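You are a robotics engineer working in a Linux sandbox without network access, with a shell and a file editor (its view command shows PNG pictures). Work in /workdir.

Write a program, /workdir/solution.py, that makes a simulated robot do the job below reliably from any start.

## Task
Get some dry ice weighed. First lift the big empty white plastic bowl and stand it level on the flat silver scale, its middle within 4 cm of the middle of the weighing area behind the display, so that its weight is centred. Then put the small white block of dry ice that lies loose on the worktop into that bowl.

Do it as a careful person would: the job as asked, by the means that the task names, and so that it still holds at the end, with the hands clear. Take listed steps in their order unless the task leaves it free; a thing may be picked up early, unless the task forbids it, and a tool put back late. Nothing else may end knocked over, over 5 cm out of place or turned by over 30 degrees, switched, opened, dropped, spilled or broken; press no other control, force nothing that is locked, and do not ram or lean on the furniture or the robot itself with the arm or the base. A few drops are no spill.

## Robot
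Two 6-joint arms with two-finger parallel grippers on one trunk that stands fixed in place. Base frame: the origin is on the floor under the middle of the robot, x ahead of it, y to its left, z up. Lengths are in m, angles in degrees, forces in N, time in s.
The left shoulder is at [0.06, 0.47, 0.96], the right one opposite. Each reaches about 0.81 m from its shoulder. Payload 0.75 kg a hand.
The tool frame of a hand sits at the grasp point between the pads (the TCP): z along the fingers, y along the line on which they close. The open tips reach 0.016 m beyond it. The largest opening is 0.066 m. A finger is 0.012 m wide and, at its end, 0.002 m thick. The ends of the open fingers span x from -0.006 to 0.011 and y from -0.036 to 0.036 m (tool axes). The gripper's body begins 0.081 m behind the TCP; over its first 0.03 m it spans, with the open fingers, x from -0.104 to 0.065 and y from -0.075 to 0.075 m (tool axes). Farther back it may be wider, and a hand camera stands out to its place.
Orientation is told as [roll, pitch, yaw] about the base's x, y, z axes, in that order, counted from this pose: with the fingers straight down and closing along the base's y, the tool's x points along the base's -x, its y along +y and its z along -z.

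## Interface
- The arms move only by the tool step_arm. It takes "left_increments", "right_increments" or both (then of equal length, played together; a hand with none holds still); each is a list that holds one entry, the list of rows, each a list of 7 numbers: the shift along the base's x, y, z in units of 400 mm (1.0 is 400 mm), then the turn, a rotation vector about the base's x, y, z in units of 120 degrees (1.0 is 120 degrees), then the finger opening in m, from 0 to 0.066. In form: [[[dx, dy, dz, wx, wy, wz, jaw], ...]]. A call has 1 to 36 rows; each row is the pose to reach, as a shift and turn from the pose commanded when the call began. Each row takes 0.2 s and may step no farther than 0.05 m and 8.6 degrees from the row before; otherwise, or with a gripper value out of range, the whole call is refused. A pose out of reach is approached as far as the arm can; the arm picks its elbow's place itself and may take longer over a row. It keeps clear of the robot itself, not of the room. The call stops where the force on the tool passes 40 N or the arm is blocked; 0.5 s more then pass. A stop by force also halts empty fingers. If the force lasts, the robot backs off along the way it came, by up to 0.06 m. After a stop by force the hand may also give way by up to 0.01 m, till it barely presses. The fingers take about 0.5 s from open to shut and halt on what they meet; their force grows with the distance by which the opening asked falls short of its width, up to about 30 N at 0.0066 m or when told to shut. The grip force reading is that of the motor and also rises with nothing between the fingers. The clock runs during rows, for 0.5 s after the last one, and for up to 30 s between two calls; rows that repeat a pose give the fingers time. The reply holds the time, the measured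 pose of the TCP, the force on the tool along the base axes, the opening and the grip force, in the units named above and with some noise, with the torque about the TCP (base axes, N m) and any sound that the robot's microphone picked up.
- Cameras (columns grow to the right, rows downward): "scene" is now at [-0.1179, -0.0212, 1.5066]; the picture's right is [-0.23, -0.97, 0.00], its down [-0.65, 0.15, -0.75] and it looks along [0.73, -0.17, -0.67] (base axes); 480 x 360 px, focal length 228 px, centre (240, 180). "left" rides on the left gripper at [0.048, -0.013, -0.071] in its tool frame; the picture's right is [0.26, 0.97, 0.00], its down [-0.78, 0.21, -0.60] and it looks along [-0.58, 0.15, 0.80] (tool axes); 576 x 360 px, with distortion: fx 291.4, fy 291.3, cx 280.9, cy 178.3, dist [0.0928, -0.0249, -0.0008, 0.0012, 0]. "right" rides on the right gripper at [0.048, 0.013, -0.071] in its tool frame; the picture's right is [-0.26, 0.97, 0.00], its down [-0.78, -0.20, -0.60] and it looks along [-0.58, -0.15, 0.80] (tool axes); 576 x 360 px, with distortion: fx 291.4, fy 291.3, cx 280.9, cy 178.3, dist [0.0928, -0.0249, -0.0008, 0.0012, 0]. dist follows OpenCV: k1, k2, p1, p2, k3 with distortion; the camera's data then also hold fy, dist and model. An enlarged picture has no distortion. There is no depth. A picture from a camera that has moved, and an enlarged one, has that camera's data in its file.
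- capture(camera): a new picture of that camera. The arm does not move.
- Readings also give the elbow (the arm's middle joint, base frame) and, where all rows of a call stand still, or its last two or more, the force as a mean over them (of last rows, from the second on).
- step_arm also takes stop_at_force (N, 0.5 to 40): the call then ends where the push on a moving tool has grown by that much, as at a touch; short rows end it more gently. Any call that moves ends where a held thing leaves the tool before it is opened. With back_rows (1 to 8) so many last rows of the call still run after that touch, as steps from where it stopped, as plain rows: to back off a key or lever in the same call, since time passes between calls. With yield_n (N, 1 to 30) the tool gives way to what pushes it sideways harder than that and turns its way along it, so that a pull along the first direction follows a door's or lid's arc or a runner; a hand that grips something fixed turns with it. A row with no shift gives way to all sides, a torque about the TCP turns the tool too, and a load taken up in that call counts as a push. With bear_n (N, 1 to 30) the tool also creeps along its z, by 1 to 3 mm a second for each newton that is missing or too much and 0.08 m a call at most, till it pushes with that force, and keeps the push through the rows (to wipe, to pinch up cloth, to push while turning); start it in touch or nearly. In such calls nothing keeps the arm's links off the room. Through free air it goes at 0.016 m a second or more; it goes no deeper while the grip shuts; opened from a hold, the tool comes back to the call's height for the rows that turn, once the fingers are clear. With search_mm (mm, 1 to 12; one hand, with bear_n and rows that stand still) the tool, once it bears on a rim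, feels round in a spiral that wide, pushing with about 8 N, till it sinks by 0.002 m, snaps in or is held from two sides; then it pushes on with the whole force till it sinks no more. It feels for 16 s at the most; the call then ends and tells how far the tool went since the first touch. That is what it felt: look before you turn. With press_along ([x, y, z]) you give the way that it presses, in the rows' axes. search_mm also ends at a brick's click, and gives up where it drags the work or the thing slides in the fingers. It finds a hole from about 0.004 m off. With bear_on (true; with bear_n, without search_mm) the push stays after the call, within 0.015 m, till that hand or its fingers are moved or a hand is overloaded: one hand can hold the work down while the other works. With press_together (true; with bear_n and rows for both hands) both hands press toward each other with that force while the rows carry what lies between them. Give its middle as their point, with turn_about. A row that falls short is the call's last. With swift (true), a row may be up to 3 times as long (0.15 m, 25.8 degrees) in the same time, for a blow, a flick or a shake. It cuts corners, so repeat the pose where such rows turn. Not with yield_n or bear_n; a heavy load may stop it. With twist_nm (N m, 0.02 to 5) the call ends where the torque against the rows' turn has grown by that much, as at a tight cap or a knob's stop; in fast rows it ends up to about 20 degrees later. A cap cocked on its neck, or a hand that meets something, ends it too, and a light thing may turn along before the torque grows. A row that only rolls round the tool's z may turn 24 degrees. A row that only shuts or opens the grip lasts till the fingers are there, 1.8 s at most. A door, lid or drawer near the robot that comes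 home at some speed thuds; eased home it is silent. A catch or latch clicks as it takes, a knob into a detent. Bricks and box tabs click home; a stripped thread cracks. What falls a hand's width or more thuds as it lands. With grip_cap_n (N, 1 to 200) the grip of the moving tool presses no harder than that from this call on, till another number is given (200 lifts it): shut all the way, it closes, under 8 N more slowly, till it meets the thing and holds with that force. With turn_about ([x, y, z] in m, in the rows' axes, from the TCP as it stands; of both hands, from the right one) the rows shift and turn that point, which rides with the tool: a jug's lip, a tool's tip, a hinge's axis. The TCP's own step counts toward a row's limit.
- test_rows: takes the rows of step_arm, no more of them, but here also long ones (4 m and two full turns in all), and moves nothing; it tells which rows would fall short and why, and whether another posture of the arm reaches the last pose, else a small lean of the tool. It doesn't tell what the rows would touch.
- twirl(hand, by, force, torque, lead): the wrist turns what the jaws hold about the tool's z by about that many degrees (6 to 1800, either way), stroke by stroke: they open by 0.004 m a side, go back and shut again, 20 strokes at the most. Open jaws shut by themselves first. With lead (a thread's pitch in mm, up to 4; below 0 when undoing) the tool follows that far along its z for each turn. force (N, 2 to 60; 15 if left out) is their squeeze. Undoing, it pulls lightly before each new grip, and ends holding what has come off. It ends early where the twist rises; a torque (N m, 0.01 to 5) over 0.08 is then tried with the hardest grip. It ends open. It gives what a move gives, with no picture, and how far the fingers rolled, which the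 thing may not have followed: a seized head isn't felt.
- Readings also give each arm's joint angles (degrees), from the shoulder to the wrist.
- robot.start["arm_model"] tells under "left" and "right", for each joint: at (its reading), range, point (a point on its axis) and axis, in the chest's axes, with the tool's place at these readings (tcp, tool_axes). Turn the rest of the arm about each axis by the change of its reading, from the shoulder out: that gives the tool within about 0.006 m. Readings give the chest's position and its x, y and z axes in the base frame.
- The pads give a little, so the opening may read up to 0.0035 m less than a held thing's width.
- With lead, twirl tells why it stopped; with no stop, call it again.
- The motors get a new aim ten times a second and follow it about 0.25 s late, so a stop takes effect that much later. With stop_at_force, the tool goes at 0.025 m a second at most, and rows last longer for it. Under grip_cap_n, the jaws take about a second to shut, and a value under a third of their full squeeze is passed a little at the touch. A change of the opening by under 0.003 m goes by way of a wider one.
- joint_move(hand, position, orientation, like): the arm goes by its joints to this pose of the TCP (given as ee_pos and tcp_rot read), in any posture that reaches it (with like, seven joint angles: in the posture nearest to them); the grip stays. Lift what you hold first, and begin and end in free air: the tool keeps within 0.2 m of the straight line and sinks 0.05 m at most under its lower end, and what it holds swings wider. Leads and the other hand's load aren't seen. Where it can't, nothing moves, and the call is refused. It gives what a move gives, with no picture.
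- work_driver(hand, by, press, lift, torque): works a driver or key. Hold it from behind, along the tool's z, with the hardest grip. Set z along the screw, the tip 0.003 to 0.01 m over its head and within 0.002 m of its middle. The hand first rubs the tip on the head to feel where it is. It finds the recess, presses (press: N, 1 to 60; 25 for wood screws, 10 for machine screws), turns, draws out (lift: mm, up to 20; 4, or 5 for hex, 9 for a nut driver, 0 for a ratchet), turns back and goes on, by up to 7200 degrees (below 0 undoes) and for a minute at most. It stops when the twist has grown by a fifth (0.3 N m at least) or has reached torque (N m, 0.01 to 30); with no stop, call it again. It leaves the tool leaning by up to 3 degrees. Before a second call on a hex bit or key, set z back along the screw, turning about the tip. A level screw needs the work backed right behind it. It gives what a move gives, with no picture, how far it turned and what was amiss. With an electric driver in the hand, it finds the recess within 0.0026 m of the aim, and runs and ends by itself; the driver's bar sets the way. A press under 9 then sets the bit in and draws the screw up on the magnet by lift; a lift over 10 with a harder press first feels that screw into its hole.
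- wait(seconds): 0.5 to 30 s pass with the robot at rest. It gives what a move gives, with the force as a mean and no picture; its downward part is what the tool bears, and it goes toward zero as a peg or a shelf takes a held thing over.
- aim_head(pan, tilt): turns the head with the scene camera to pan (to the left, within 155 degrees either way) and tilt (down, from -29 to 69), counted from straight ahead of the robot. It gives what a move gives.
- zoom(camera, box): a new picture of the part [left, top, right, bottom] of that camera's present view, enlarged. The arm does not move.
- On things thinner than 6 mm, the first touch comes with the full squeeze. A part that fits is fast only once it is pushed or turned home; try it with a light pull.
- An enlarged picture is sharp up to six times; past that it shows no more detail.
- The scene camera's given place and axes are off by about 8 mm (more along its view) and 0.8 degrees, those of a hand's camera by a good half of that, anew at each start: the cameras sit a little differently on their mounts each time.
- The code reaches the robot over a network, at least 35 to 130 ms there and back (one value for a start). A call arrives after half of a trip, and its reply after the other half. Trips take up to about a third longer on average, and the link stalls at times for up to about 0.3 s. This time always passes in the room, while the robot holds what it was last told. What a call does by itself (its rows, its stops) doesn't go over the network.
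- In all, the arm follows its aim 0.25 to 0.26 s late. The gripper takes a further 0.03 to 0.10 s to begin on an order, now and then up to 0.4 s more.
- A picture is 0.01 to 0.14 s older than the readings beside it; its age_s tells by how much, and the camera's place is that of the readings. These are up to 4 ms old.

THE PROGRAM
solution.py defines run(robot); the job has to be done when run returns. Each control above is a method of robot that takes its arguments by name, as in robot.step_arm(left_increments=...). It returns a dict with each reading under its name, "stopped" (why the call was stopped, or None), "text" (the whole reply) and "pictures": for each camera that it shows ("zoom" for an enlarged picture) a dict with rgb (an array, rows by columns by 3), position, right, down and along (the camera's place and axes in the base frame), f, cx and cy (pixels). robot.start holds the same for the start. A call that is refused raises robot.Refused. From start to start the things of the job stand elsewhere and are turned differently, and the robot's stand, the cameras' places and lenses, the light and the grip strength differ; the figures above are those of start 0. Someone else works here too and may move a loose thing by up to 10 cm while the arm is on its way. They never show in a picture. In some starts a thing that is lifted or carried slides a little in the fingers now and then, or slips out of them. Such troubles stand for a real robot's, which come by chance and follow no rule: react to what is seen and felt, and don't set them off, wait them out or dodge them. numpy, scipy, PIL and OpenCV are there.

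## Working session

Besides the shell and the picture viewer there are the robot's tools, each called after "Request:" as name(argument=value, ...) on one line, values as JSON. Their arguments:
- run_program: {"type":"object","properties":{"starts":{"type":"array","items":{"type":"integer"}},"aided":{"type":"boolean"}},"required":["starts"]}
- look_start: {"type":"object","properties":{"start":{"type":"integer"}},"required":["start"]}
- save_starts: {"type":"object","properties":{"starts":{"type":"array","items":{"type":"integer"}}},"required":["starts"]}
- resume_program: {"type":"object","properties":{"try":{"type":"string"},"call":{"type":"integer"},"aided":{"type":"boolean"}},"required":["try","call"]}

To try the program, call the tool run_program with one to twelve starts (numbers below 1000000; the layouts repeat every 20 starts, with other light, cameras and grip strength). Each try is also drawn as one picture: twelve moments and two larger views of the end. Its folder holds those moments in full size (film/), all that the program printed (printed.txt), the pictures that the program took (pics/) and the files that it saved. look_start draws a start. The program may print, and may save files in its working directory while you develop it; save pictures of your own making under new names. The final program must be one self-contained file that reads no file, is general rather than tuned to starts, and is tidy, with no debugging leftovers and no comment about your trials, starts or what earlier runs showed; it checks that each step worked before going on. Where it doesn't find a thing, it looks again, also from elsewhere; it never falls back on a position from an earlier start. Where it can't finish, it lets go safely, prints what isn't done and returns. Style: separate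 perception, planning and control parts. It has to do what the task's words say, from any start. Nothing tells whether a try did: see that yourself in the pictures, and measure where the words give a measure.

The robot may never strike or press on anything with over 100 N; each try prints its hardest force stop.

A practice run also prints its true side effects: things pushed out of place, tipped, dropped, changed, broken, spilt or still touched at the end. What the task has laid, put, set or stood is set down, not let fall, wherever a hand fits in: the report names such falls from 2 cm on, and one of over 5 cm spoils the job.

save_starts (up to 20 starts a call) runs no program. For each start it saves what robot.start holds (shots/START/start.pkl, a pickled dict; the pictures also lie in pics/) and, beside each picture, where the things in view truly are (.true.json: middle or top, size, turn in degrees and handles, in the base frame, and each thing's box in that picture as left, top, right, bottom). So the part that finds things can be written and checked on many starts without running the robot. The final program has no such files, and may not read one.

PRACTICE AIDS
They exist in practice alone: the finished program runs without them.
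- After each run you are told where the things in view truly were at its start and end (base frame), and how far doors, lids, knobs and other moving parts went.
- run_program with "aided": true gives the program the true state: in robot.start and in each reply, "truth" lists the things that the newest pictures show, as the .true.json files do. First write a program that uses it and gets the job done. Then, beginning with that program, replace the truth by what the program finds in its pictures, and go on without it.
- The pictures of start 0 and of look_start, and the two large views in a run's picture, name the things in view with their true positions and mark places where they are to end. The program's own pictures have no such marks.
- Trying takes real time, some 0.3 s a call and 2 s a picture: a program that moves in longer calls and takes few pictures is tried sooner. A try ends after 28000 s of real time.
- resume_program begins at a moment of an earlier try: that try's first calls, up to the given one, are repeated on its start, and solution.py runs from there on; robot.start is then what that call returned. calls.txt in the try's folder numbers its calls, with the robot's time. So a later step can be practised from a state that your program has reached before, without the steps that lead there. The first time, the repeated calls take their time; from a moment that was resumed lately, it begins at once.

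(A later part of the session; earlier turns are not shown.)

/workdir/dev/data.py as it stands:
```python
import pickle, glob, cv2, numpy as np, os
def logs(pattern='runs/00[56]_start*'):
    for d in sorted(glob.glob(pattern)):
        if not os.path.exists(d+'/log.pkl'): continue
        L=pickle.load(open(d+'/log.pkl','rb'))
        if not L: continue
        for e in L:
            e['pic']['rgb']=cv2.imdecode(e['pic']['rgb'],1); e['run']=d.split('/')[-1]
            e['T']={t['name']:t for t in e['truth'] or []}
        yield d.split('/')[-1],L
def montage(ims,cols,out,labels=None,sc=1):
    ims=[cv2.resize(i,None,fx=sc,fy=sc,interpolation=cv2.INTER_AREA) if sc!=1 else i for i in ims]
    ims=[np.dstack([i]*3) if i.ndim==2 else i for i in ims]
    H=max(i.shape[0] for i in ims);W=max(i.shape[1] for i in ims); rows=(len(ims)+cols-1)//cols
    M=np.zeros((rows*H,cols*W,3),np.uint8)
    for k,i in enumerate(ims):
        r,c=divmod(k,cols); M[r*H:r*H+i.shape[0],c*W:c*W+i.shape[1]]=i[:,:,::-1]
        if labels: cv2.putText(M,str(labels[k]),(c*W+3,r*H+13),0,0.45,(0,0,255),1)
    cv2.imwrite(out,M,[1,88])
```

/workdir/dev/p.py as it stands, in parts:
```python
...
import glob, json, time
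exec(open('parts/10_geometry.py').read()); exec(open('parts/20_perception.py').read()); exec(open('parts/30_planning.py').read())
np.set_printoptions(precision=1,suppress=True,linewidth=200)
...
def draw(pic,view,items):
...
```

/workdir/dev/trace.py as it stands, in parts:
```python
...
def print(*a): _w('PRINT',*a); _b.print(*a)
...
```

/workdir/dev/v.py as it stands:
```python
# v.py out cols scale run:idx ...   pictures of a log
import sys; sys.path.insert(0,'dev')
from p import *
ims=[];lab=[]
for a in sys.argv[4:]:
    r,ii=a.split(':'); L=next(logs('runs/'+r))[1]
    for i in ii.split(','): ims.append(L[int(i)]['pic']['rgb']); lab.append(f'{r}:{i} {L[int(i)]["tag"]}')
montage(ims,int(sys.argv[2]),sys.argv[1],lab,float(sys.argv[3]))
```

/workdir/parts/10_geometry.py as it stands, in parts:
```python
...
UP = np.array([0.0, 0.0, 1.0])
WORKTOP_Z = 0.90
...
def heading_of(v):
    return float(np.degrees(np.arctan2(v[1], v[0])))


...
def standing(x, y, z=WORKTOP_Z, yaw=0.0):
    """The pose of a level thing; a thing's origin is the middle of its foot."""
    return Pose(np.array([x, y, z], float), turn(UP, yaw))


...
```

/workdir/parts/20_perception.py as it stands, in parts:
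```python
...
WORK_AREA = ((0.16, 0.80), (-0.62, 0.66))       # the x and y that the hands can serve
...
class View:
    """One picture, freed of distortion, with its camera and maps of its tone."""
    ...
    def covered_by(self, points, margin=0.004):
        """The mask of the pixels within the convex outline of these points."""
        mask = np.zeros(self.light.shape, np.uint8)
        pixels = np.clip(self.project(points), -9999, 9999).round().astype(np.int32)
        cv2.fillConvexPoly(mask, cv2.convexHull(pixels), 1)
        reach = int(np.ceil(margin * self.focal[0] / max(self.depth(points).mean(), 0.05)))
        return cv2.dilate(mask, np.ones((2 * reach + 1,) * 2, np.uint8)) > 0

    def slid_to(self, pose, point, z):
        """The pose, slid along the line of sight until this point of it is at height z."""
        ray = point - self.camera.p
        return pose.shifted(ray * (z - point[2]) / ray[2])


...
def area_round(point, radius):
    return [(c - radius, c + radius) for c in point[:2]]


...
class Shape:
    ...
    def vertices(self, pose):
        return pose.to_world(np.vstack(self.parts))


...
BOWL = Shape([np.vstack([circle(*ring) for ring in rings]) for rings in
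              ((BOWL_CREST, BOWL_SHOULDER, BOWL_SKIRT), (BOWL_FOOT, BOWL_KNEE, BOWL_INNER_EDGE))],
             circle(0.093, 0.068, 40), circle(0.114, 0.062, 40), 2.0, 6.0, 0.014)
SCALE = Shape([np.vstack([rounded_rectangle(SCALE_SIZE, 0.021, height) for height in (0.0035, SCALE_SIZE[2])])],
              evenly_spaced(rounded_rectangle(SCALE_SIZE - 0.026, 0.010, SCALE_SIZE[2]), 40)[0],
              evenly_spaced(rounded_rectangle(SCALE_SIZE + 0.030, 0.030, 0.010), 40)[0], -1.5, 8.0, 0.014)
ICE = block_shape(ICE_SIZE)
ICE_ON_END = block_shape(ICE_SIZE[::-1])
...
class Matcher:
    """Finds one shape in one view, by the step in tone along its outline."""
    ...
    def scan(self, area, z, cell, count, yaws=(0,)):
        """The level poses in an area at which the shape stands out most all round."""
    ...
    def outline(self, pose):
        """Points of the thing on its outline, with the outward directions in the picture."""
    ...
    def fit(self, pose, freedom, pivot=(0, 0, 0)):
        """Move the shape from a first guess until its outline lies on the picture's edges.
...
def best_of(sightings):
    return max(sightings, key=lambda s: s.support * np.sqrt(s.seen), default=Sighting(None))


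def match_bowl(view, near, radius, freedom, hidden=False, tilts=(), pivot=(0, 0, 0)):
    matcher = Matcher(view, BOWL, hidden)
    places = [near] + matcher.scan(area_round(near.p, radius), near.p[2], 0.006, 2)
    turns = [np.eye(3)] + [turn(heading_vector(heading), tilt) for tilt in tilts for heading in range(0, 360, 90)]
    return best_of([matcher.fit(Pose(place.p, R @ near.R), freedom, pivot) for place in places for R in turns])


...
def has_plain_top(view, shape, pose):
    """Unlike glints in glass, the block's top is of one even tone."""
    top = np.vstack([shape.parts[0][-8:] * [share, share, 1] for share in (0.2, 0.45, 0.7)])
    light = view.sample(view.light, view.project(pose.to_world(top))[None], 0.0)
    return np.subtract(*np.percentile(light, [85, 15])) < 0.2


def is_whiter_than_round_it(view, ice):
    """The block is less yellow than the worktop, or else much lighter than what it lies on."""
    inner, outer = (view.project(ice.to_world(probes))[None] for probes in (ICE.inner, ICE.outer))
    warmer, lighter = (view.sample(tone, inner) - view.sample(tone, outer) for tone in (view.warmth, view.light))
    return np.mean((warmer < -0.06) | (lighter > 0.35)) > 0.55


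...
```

View /tmp/a.jpg

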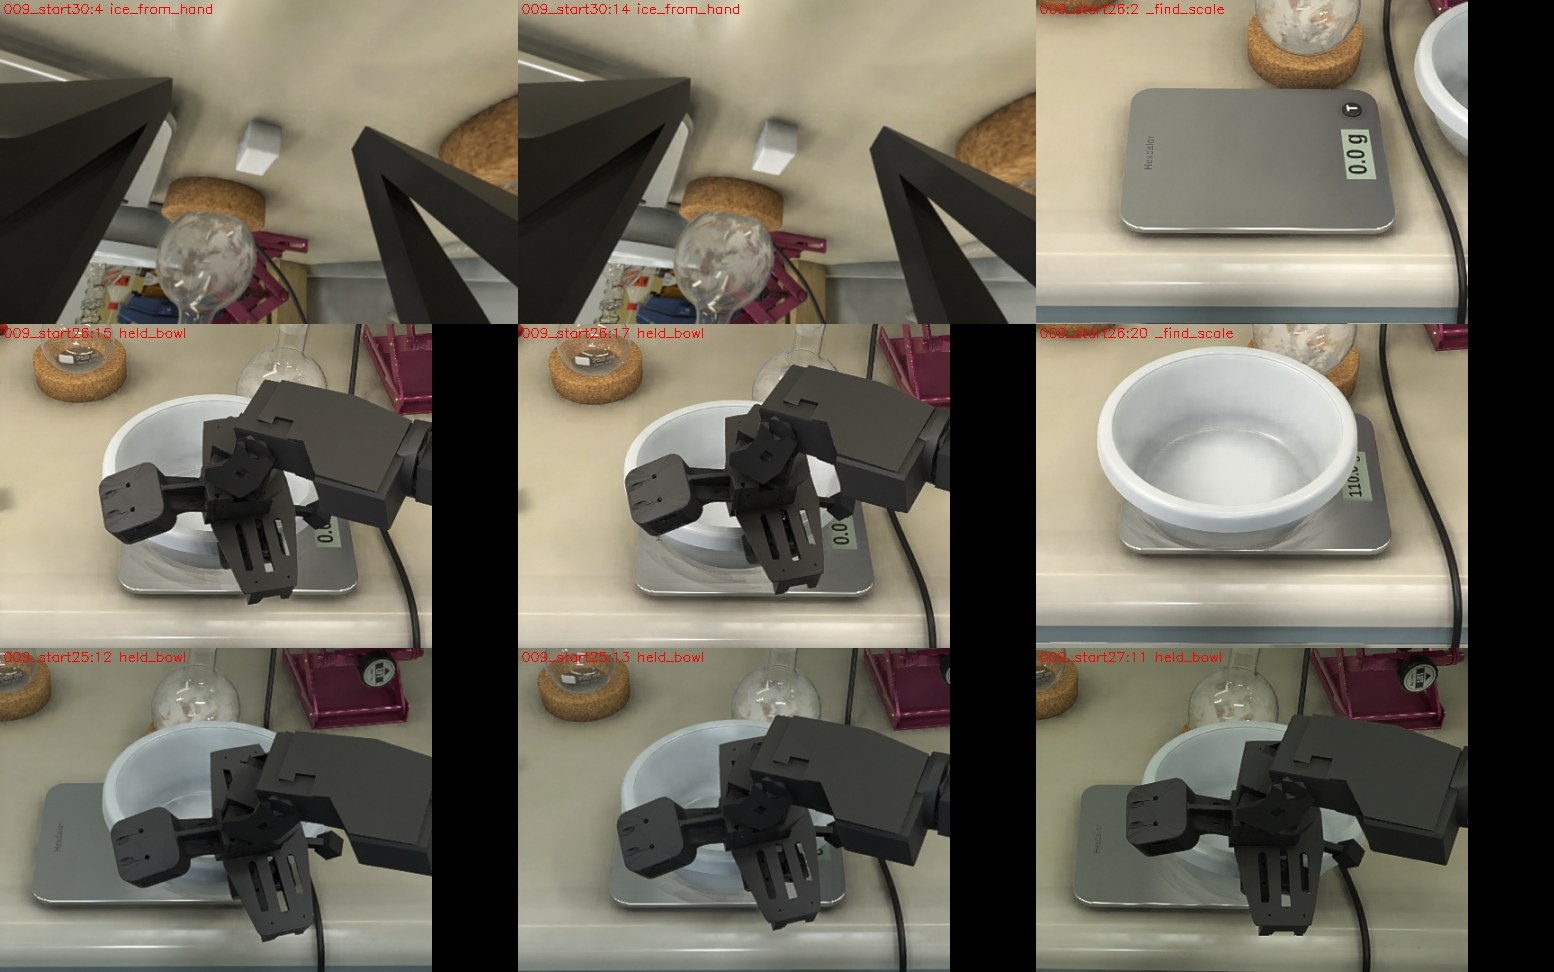

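```bash
cd /workdir; cat > dev/t14.py <<'E'
import sys; sys.path.insert(0,'dev')
from p import *
L=next(logs('runs/009_start30'))[1]
e=L[4]; v=View(e['pic']); near=standing(.588,.103,.9,97)
hidden=ndimage.binary_dilation(v.dark,iterations=2)
items=[]
for sh in (ICE,ICE_ON_END):
  m=Matcher(v,sh,hidden)
  places=[near]+Matcher(v,ICE,hidden).scan(area_round(near.p,.12),.9,.004,4)
  for pl in places:
    for hf in (.008,.02):
        b=best_of([m.fit(standing(*pl.p,y),(0.03,0.03,hf,0,0,40)) for y in range(0,180,30)])
        print(sh is ICE,pl.p*1000,hf,b.pose.p*1000,round(heading_of(b.pose.R[:,0])),round(b.seen,2),round(b.support,2),has_plain_top(v,sh,b.pose),is_whiter_than_round_it(v,b.pose))
        if hf==.008 and sh is ICE: items.append((sh,b.pose,(255,0,0)))
ims=[draw(e['pic'],v,items)]
for r,i,P in(('26',15,standing(.475,0,.937)),('25',13,standing(.436,.013,.942)),('27',11,standing(.456,-.101,.933))):
    e=next(logs('runs/009_start'+r))[1][i]; v=View(e['pic'])
    f=match_bowl(v,P,0.04,(0.03,0.03,0.03,10,10,0),tilts=(12,))
    im=draw(e['pic'],v,[(BOWL,f.pose,(255,0,0))]); im[v.dark]=(im[v.dark]*[1,1,3]).clip(0,255); ims.append(im)
montage(ims,2,'/tmp/a.jpg',sc=1.3)
E
python dev/t14.py; grep -n -i "reach" runs/009_start21/calls.txt | head -3
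```

```text
True [588. 103. 900.] 0.008 [587.2 121.6 898.3] 20 1.0 0.22 True False
True [588. 103. 900.] 0.02 [589.1 114.9 894.6] 21 1.0 0.2 True False
True [624.  51. 900.] 0.008 [599.   93.7 922.8] 96 1.0 0.72 True True
True [624.  51. 900.] 0.02 [594.9 105.1 926.9] 99 1.0 0.94 True True
True [636.  -1. 900.] 0.008 [632.3  -0.2 895.7] 16 1.0 0.83 True True
True [636.  -1. 900.] 0.02 [633.5  -3.4 894.6] 16 1.0 0.81 True True
True [468.  87. 900.] 0.008 [466.9  93.8 899.6] 33 0.72 0.36 False False
True [468.  87. 900.] 0.02 [476.8  93.4 894.8] 33 1.0 0.31 False False
True [536.  59. 900.] 0.008 [533.9  52.4 901.3] 91 0.35 0.79 False False
True [536.  59. 900.] 0.02 [533.7  55.3 904.5] 90 0.37 0.77 False False
False [588. 103. 900.] 0.008 [604.   80.7 907.7] 85 1.0 0.66 True True
False [588. 103. 900.] 0.02 [603.   83.4 908.8] 83 1.0 0.65 True True
False [624.  51. 900.] 0.008 [605.8  74.6 905.7] 84 1.0 0.64 True True
False [624.  51. 900.] 0.02 [604.7  78.  906.9] 85 1.0 0.69 True True
False [636.  -1. 900.] 0.008 [624.3  14.9 900.5] 56 0.78 0.56 False True
False [636.  -1. 900.] 0.02 [623.7  17.  901.3] 149 0.77 0.56 False True
False [468.  87. 900.] 0.008 [462.1  66.6 903.4] 45 0.47 0.47 True False
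False [468.  87. 900.] 0.02 [468.4  72.9 910.5] 77 0.45 0.45 False False
False [536.  59. 900.] 0.008 [532.8  55.1 901. ] 88 0.38 0.75 False False
False [536.  59. 900.] 0.02 [532.7  57.7 902.6] 88 0.38 0.72 False False
```

View /tmp/a.jpg

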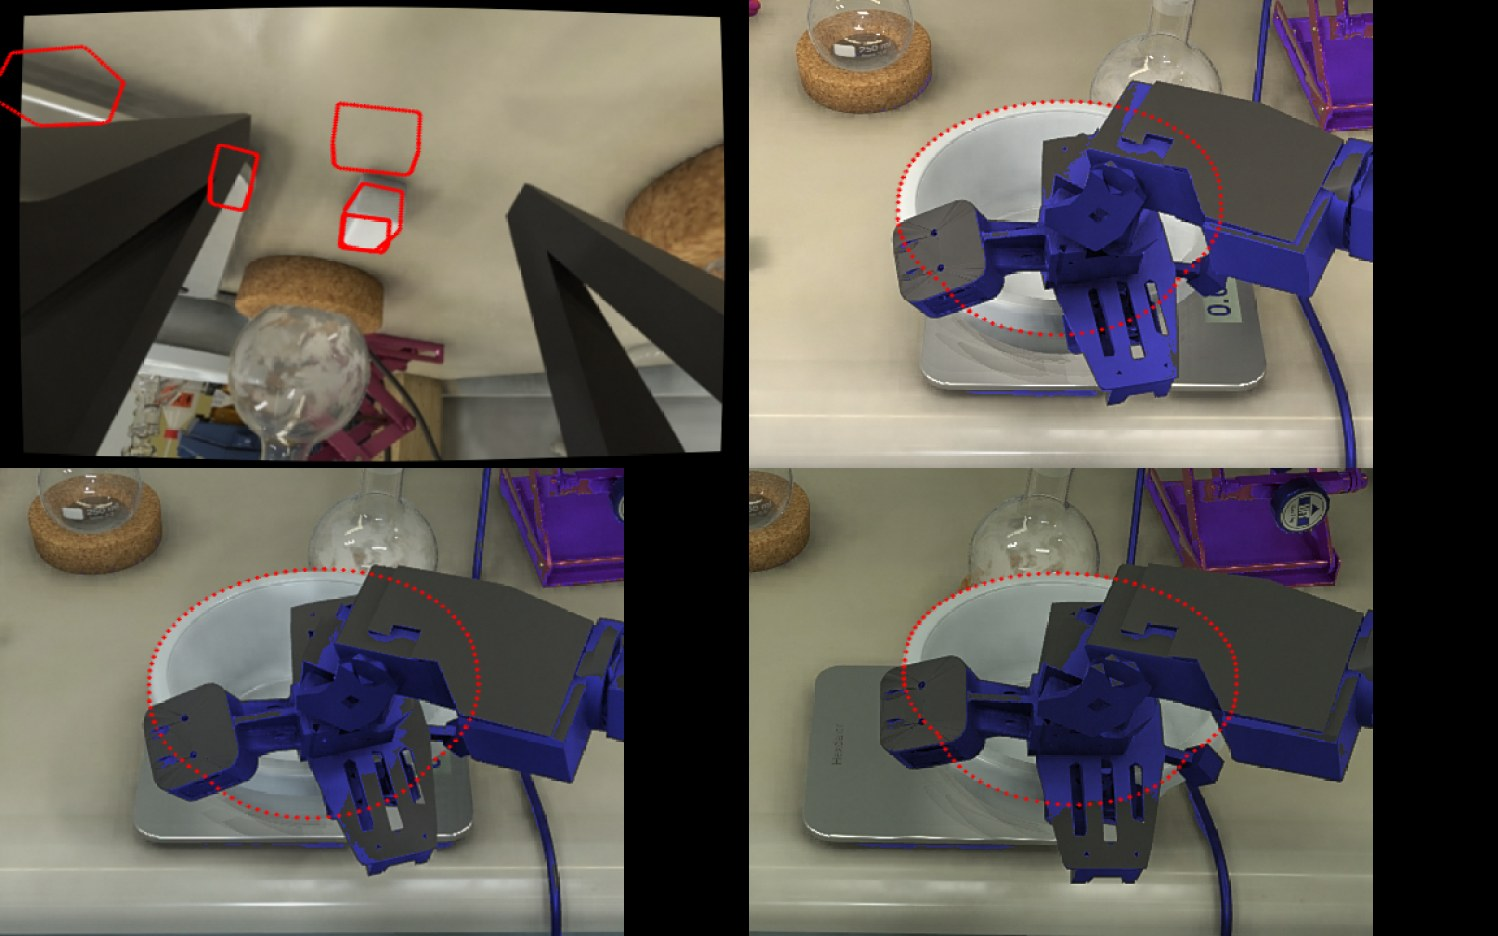

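```bash
cd /workdir; cat > dev/t15.py <<'E'
import sys; sys.path.insert(0,'dev')
from p import *
ims=[];lab=[]
for r,L in logs('runs/00[89]_*'):
    es=[e for e in L if e['tag']=='held_bowl']
    e=es[-1]; v=View(e['pic']); d=v.light-np.percentile(v.light,85)
    im=e['pic']['rgb'].copy()
    im[d<-.55]=(0,200,0); im[d<-.65]=(200,200,0); im[d<-.75]=(255,0,0); im[d<-.85]=(120,0,120); im[d<-1]=(0,0,90)
    ims.append(im); lab.append(r)
montage(ims,4,'/tmp/a.jpg',lab,.8)
E
python dev/t15.py
```

```text
(no output)
```

View /tmp/a.jpg

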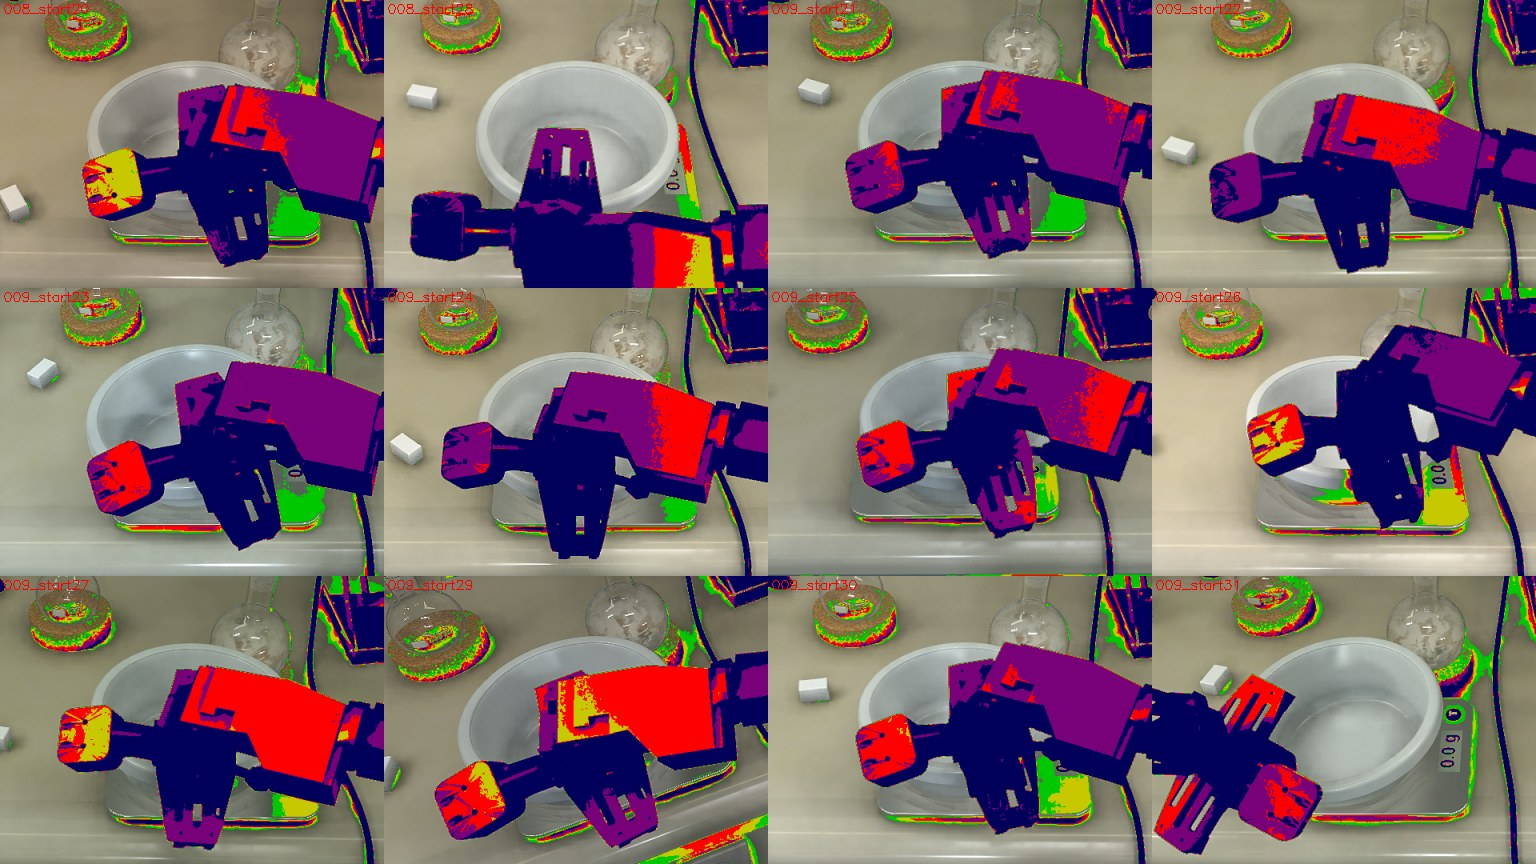

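```bash
cd /workdir; sed -n 1,16p runs/009_start29/trace.txt | cut -c1-150; grep -c "pic .* scene" runs/009_*/trace.txt; grep -h "_find_scale None\|_find_bowl (None\|_find_loose_ice None" runs/009_*/trace.txt | sort | uniq -c; python dev/v.py /tmp/a.jpg 3 1 009_start29:0,2,3; grep grasp runs/009_start21/trace.txt | cut -c1-110 | tail -2
```

```text
1 travel l 1.8 [0.2127, 0.4379, 1.1711] [0.0, -0.1, 0.0] F [9.2, 0.5, 8.5] w 0.066 0.1   
2 travel r 5.2 [0.2134, -0.4419, 1.1769] [0.7, 0.1, -0.1] F [9.1, 3.6, 9.8] w 0.066 0.1   
4 pic 0 scene 
5 pic 1 zoom _find_bowl
   match_bowl S(P([455, -222, 909] yaw 0 tilt 0.9) seen 1.00 sup 0.99)
   _find_bowl (, P([455, -222, 909] yaw 0 tilt 0.9))
6 pic 2 zoom _find_scale
7 pic 3 zoom _find_scale
8 pic 4 zoom _find_scale
   _find_scale None
10 pic 5 scene 
11 pic 6 zoom _find_bowl
   match_bowl S(P([460, -222, 909] yaw -0 tilt 1.0) seen 1.00 sup 1.00)
   _find_bowl (, P([460, -222, 909] yaw -0 tilt 1.0))
12 pic 7 zoom _find_scale
   _find_scale P([412, 19, 900] yaw 90 tilt 0.0)
runs/009_start21/trace.txt:14
runs/009_start22/trace.txt:3
runs/009_start23/trace.txt:3
runs/009_start24/trace.txt:3
runs/009_start25/trace.txt:3
runs/009_start26/trace.txt:14
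runs/009_start27/trace.txt:4
runs/009_start29/trace.txt:4
runs/009_start30/trace.txt:8
runs/009_start31/trace.txt:4
      1    _find_scale None
285 grasp l 463.5 [0.5815, 0.2141, 0.9207] [0.0, -41.9, -33.8] F [-16.3, 6.9, 2.3] w 0.0349 20.0   
308 grasp l 500.4 [0.5826, 0.2128, 0.9213] [0.4, -41.8, -35.9] F [-12.3, 5.8, 0.7] w 0.0344 20.3   
```

View /tmp/a.jpg

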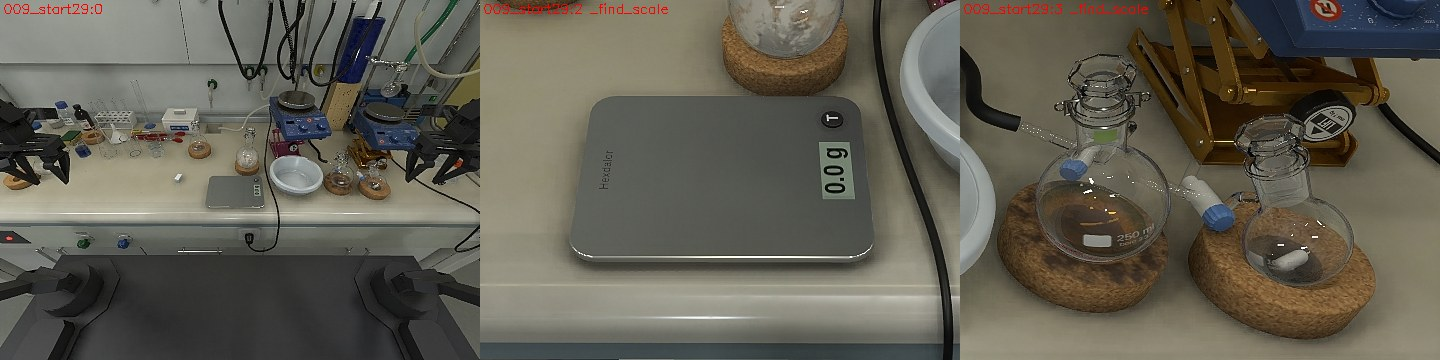

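```bash
cd /workdir; cat > dev/t16.py <<'E'
import sys; sys.path.insert(0,'dev')
from p import *
ims=[];lab=[]
for r,L in logs('runs/00[89]_*'):
    ov=None;done=0
    for i,e in enumerate(L):
        if e['kind']=='scene': ov=View(e['pic'])
        if e['tag']=='_find_bowl': bv=View(e['pic']); g=Matcher(ov,BOWL).scan(WORK_AREA,.91,.008,1)[0]; bowl=match_bowl(bv,g,.03,(.03,.03,.03,10,10,0)).pose
        if e['tag']=='_find_scale' and L[i-1]['tag']=='_find_bowl':
            on=bowl.p[2]>.92
            if done==1+on: continue
            v=View(e['pic'])
            if not on: guess=Matcher(ov,SCALE,ov.covered_by(BOWL.vertices(bowl))).scan(WORK_AREA,WORKTOP_Z,.01,3,range(0,180,12))[0]
            f=Matcher(v,SCALE,v.covered_by(BOWL.vertices(bowl))).fit(guess,(0.03,0.03,0.015,0,0,20))
            s=v.slid_to(f.pose,f.pose.p+.015*UP,.915)
            print(r,on,guess.p*1000,f.pose.p*1000,s.p*1000,round(heading_of(s.R[:,0]),1),round(f.seen,2),round(f.support,2))
            guess=s; done=1+on
            if r[-2:] in('29','26','20'): ims.append(draw(e['pic'],v,[(SCALE,f.pose,(255,0,0))])); lab.append(r)
montage(ims,3,'/tmp/a.jpg',lab,1.1)
E
python dev/t16.py
```

```text
008_start20 False [420.  10. 900.] [415.    5.5 906.2] [420.7   5.5 900. ] 89.1 0.87 0.96
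008_start20 True [420.7   5.5 900. ] [415.2   5.6 905.5] [420.2   5.6 900. ] 89.4 0.41 0.93
008_start28 False [350. -30. 900.] [341.3 -28.9 909. ] [348.4 -29.3 900. ] 89.5 0.92 0.98
008_start28 True [348.4 -29.3 900. ] [341.7 -29.2 907.1] [347.3 -29.5 900. ] 90.0 0.52 0.92
009_start21 False [390.  20. 900.] [378.7  20.1 906.7] [384.4  20.4 900. ] 90.4 0.87 0.96
009_start21 True [384.4  20.4 900. ] [380.6  19.9 905.3] [385.1  20.1 900. ] 90.9 0.49 0.92
009_start22 False [350.  70. 900.] [348.1  66.1 894. ] [343.4  65.5 900. ] 90.3 1.0 0.96
009_start23 False [360.  40. 900.] [356.8  45.4 905.6] [361.4  45.9 900. ] 89.7 1.0 0.94
009_start23 True [361.4  45.9 900. ] [357.5  45.7 905.6] [362.1  46.2 900. ] 89.7 0.44 0.87
009_start24 False [390. -40. 900.] [398.5 -39.4 889.1] [389.1 -38.7 900. ] 90.0 0.94 0.97
009_start25 False [460.  20. 900.] [452.7  20.8 906.7] [459.2  21.1 900. ] 90.2 0.91 0.97
009_start25 True [459.2  21.1 900. ] [453.3  20.9 907. ] [460.2  21.2 900. ] 90.3 0.37 0.87
009_start26 False [480. -20. 900.] [463.6 -20.  910. ] [473.7 -20.3 900. ] 90.1 0.75 0.96
009_start26 True [473.7 -20.3 900. ] [465.8 -20.1 908.4] [474.3 -20.4 900. ] 90.5 0.3 0.89
009_start27 False [480. -50. 900.] [474.5 -49.1 903.4] [477.9 -49.4 900. ] 89.1 0.82 0.95
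009_start27 True [477.9 -49.4 900. ] [478.8 -48.9 900.6] [479.4 -48.9 900. ] 89.3 0.3 0.9
009_start29 False [410.  20. 900.] [413.   18.9 899.1] [412.2  18.8 900. ] 92.9 0.92 0.58
009_start29 True [412.2  18.8 900. ] [411.1  19.2 908.6] [419.   19.5 900. ] 90.1 0.52 0.84
009_start30 False [450.  10. 900.] [444.   11.7 905.8] [449.6  11.8 900. ] 89.5 0.93 0.96
009_start30 True [449.6  11.8 900. ] [445.   11.8 905.2] [450.   11.9 900. ] 89.9 0.48 0.9
009_start31 False [360. 150. 900.] [353.5 147.5 901.8] [354.9 148.  900. ] 89.7 1.0 0.97
009_start31 True [354.9 148.  900. ] [352.  147.9 903.7] [355.  148.9 900. ] 89.7 0.48 0.91
```

View /tmp/a.jpg

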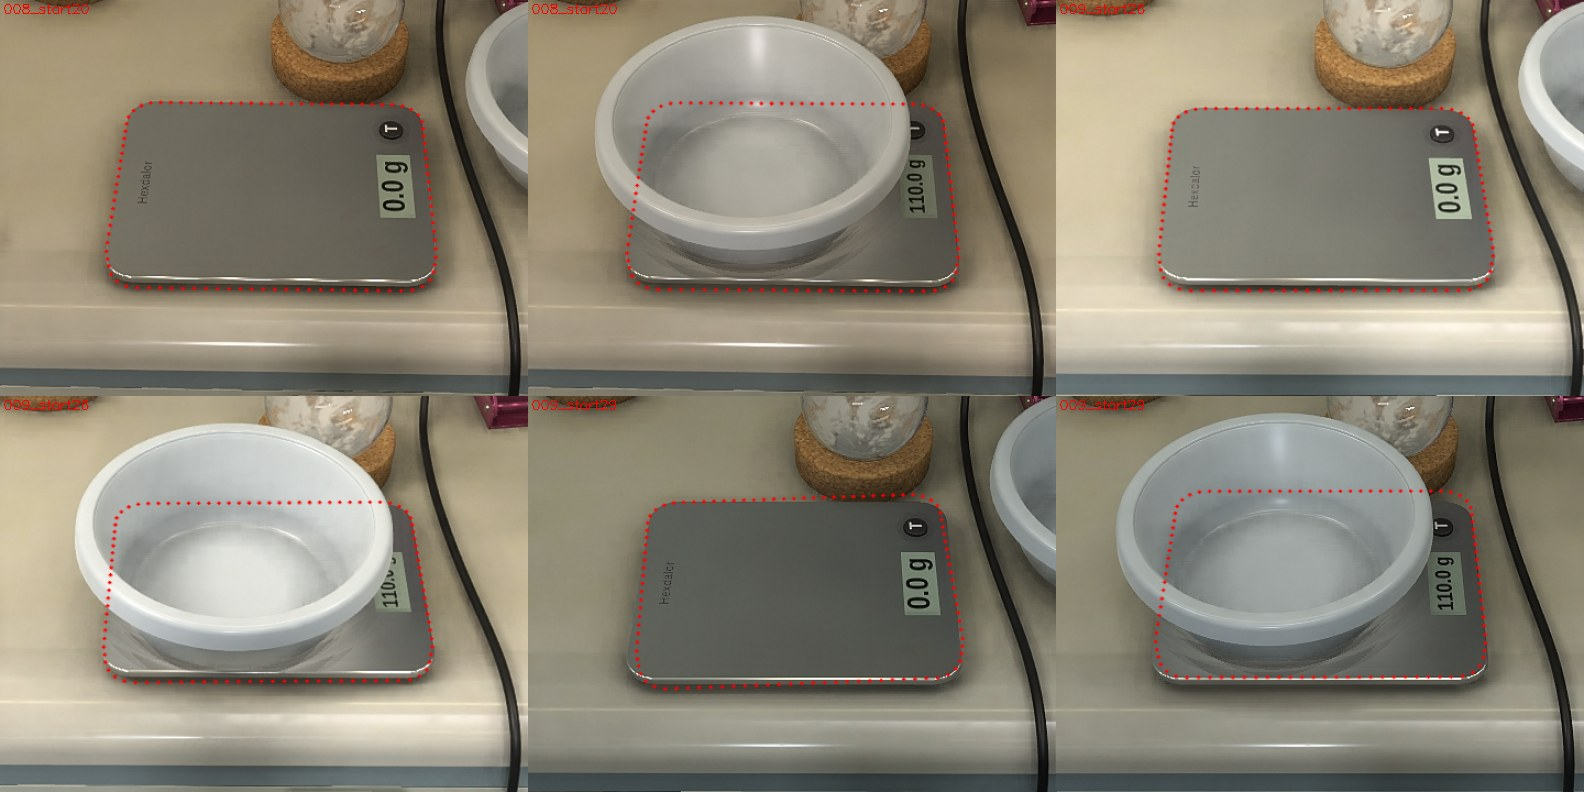

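```bash
cd /workdir; cp -r parts parts_v1; cat > dev/sub.py <<'E'
def sub(f,a,b):
    f='parts/'+{1:'10_geometry',2:'20_perception',3:'30_planning',4:'40_control',5:'50_job'}[f]+'.py' if isinstance(f,int) else f
    s=open(f).read(); assert s.count(a)==1,(f,a,s.count(a)); open(f,'w').write(s.replace(a,b))
E
python - <<'E'
import sys; sys.path.insert(0,'dev')
from sub import sub
sub(2,'''        tone = np.where(view.void | hidden, np.nan, shape.lightness * view.light - shape.coolness * view.warmth)
        self.inside = np.where(view.dark, np.nan, tone)
        self.outside = tone if shape.lightness > 0 else self.inside
''','''        light, dark, white = view.light, view.dark, shape.lightness > 0
        if not white:   # Metal glints and has thin black lines, neither of which is its outline.
            light, dark = ndimage.grey_opening(light, 5), ndimage.binary_opening(dark, np.ones((13, 13)))
        tone = np.where(view.void | hidden, np.nan, shape.lightness * light - shape.coolness * view.warmth)
        self.inside = np.where(dark, np.nan, tone)
        self.outside = tone if white else self.inside
''')
E
python dev/t16.py
```

```text
008_start20 False [420.  10. 900.] [414.5   5.5 906.8] [420.7   5.6 900. ] 89.1 1.0 0.88
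008_start20 True [420.7   5.6 900. ] [414.6   5.5 905.4] [419.5   5.6 900. ] 89.3 0.58 0.91
008_start28 False [350. -30. 900.] [341.5 -28.9 909. ] [348.6 -29.4 900. ] 89.7 1.0 0.96
008_start28 True [348.6 -29.4 900. ] [341.4 -29.  907.7] [347.5 -29.4 900. ] 90.1 0.54 0.97
009_start21 False [390.  20. 900.] [378.7  20.1 907. ] [384.7  20.3 900. ] 90.6 1.0 0.95
009_start21 True [384.7  20.3 900. ] [380.1  20.  905.9] [385.1  20.2 900. ] 90.8 0.57 0.92
009_start22 False [340.  70. 900.] [348.2  66.1 894.2] [343.6  65.5 900. ] 90.4 1.0 0.9
009_start23 False [360.  50. 900.] [356.9  45.4 906.1] [361.9  45.9 900. ] 90.0 1.0 0.93
009_start23 True [361.9  45.9 900. ] [356.4  45.9 906.9] [362.   46.5 900. ] 89.8 0.44 0.95
009_start24 False [390. -40. 900.] [398.6 -39.4 889.2] [389.3 -38.7 900. ] 90.1 1.0 0.94
009_start25 False [460.  20. 900.] [453.   20.8 906.7] [459.6  21.  900. ] 90.5 1.0 0.97
009_start25 True [459.6  21.  900. ] [453.4  20.9 906.9] [460.3  21.2 900. ] 90.4 0.48 0.93
009_start26 False [480. -20. 900.] [463.4 -19.9 910.2] [473.7 -20.3 900. ] 90.3 1.0 0.91
009_start26 True [473.7 -20.3 900. ] [464.2 -20.4 907.5] [471.7 -20.7 900. ] 89.9 0.48 0.95
009_start27 False [480. -50. 900.] [474.4 -49.1 903.6] [478.1 -49.4 900. ] 89.2 1.0 0.95
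009_start27 True [478.1 -49.4 900. ] [475.4 -49.2 903.3] [478.7 -49.4 900. ] 89.3 0.46 0.96
009_start29 False [410.  20. 900.] [398.5  19.2 909.2] [406.8  19.5 900. ] 90.0 1.0 0.96
009_start29 True [406.8  19.5 900. ] [399.4  19.2 908. ] [406.6  19.4 900. ] 90.0 0.59 0.97
009_start30 False [450.  10. 900.] [444.1  11.7 906. ] [449.9  11.8 900. ] 89.7 1.0 0.95
009_start30 True [449.9  11.8 900. ] [444.2  11.8 905.3] [449.3  11.9 900. ] 89.7 0.58 0.95
009_start31 False [ 690. -620.  900.] [ 690. -620.  900.] [ 690. -620.  900.] 84.0 0.0 0.0
009_start31 True [ 690. -620.  900.] [ 690. -620.  900.] [ 690. -620.  900.] 84.0 0.0 0.0
```

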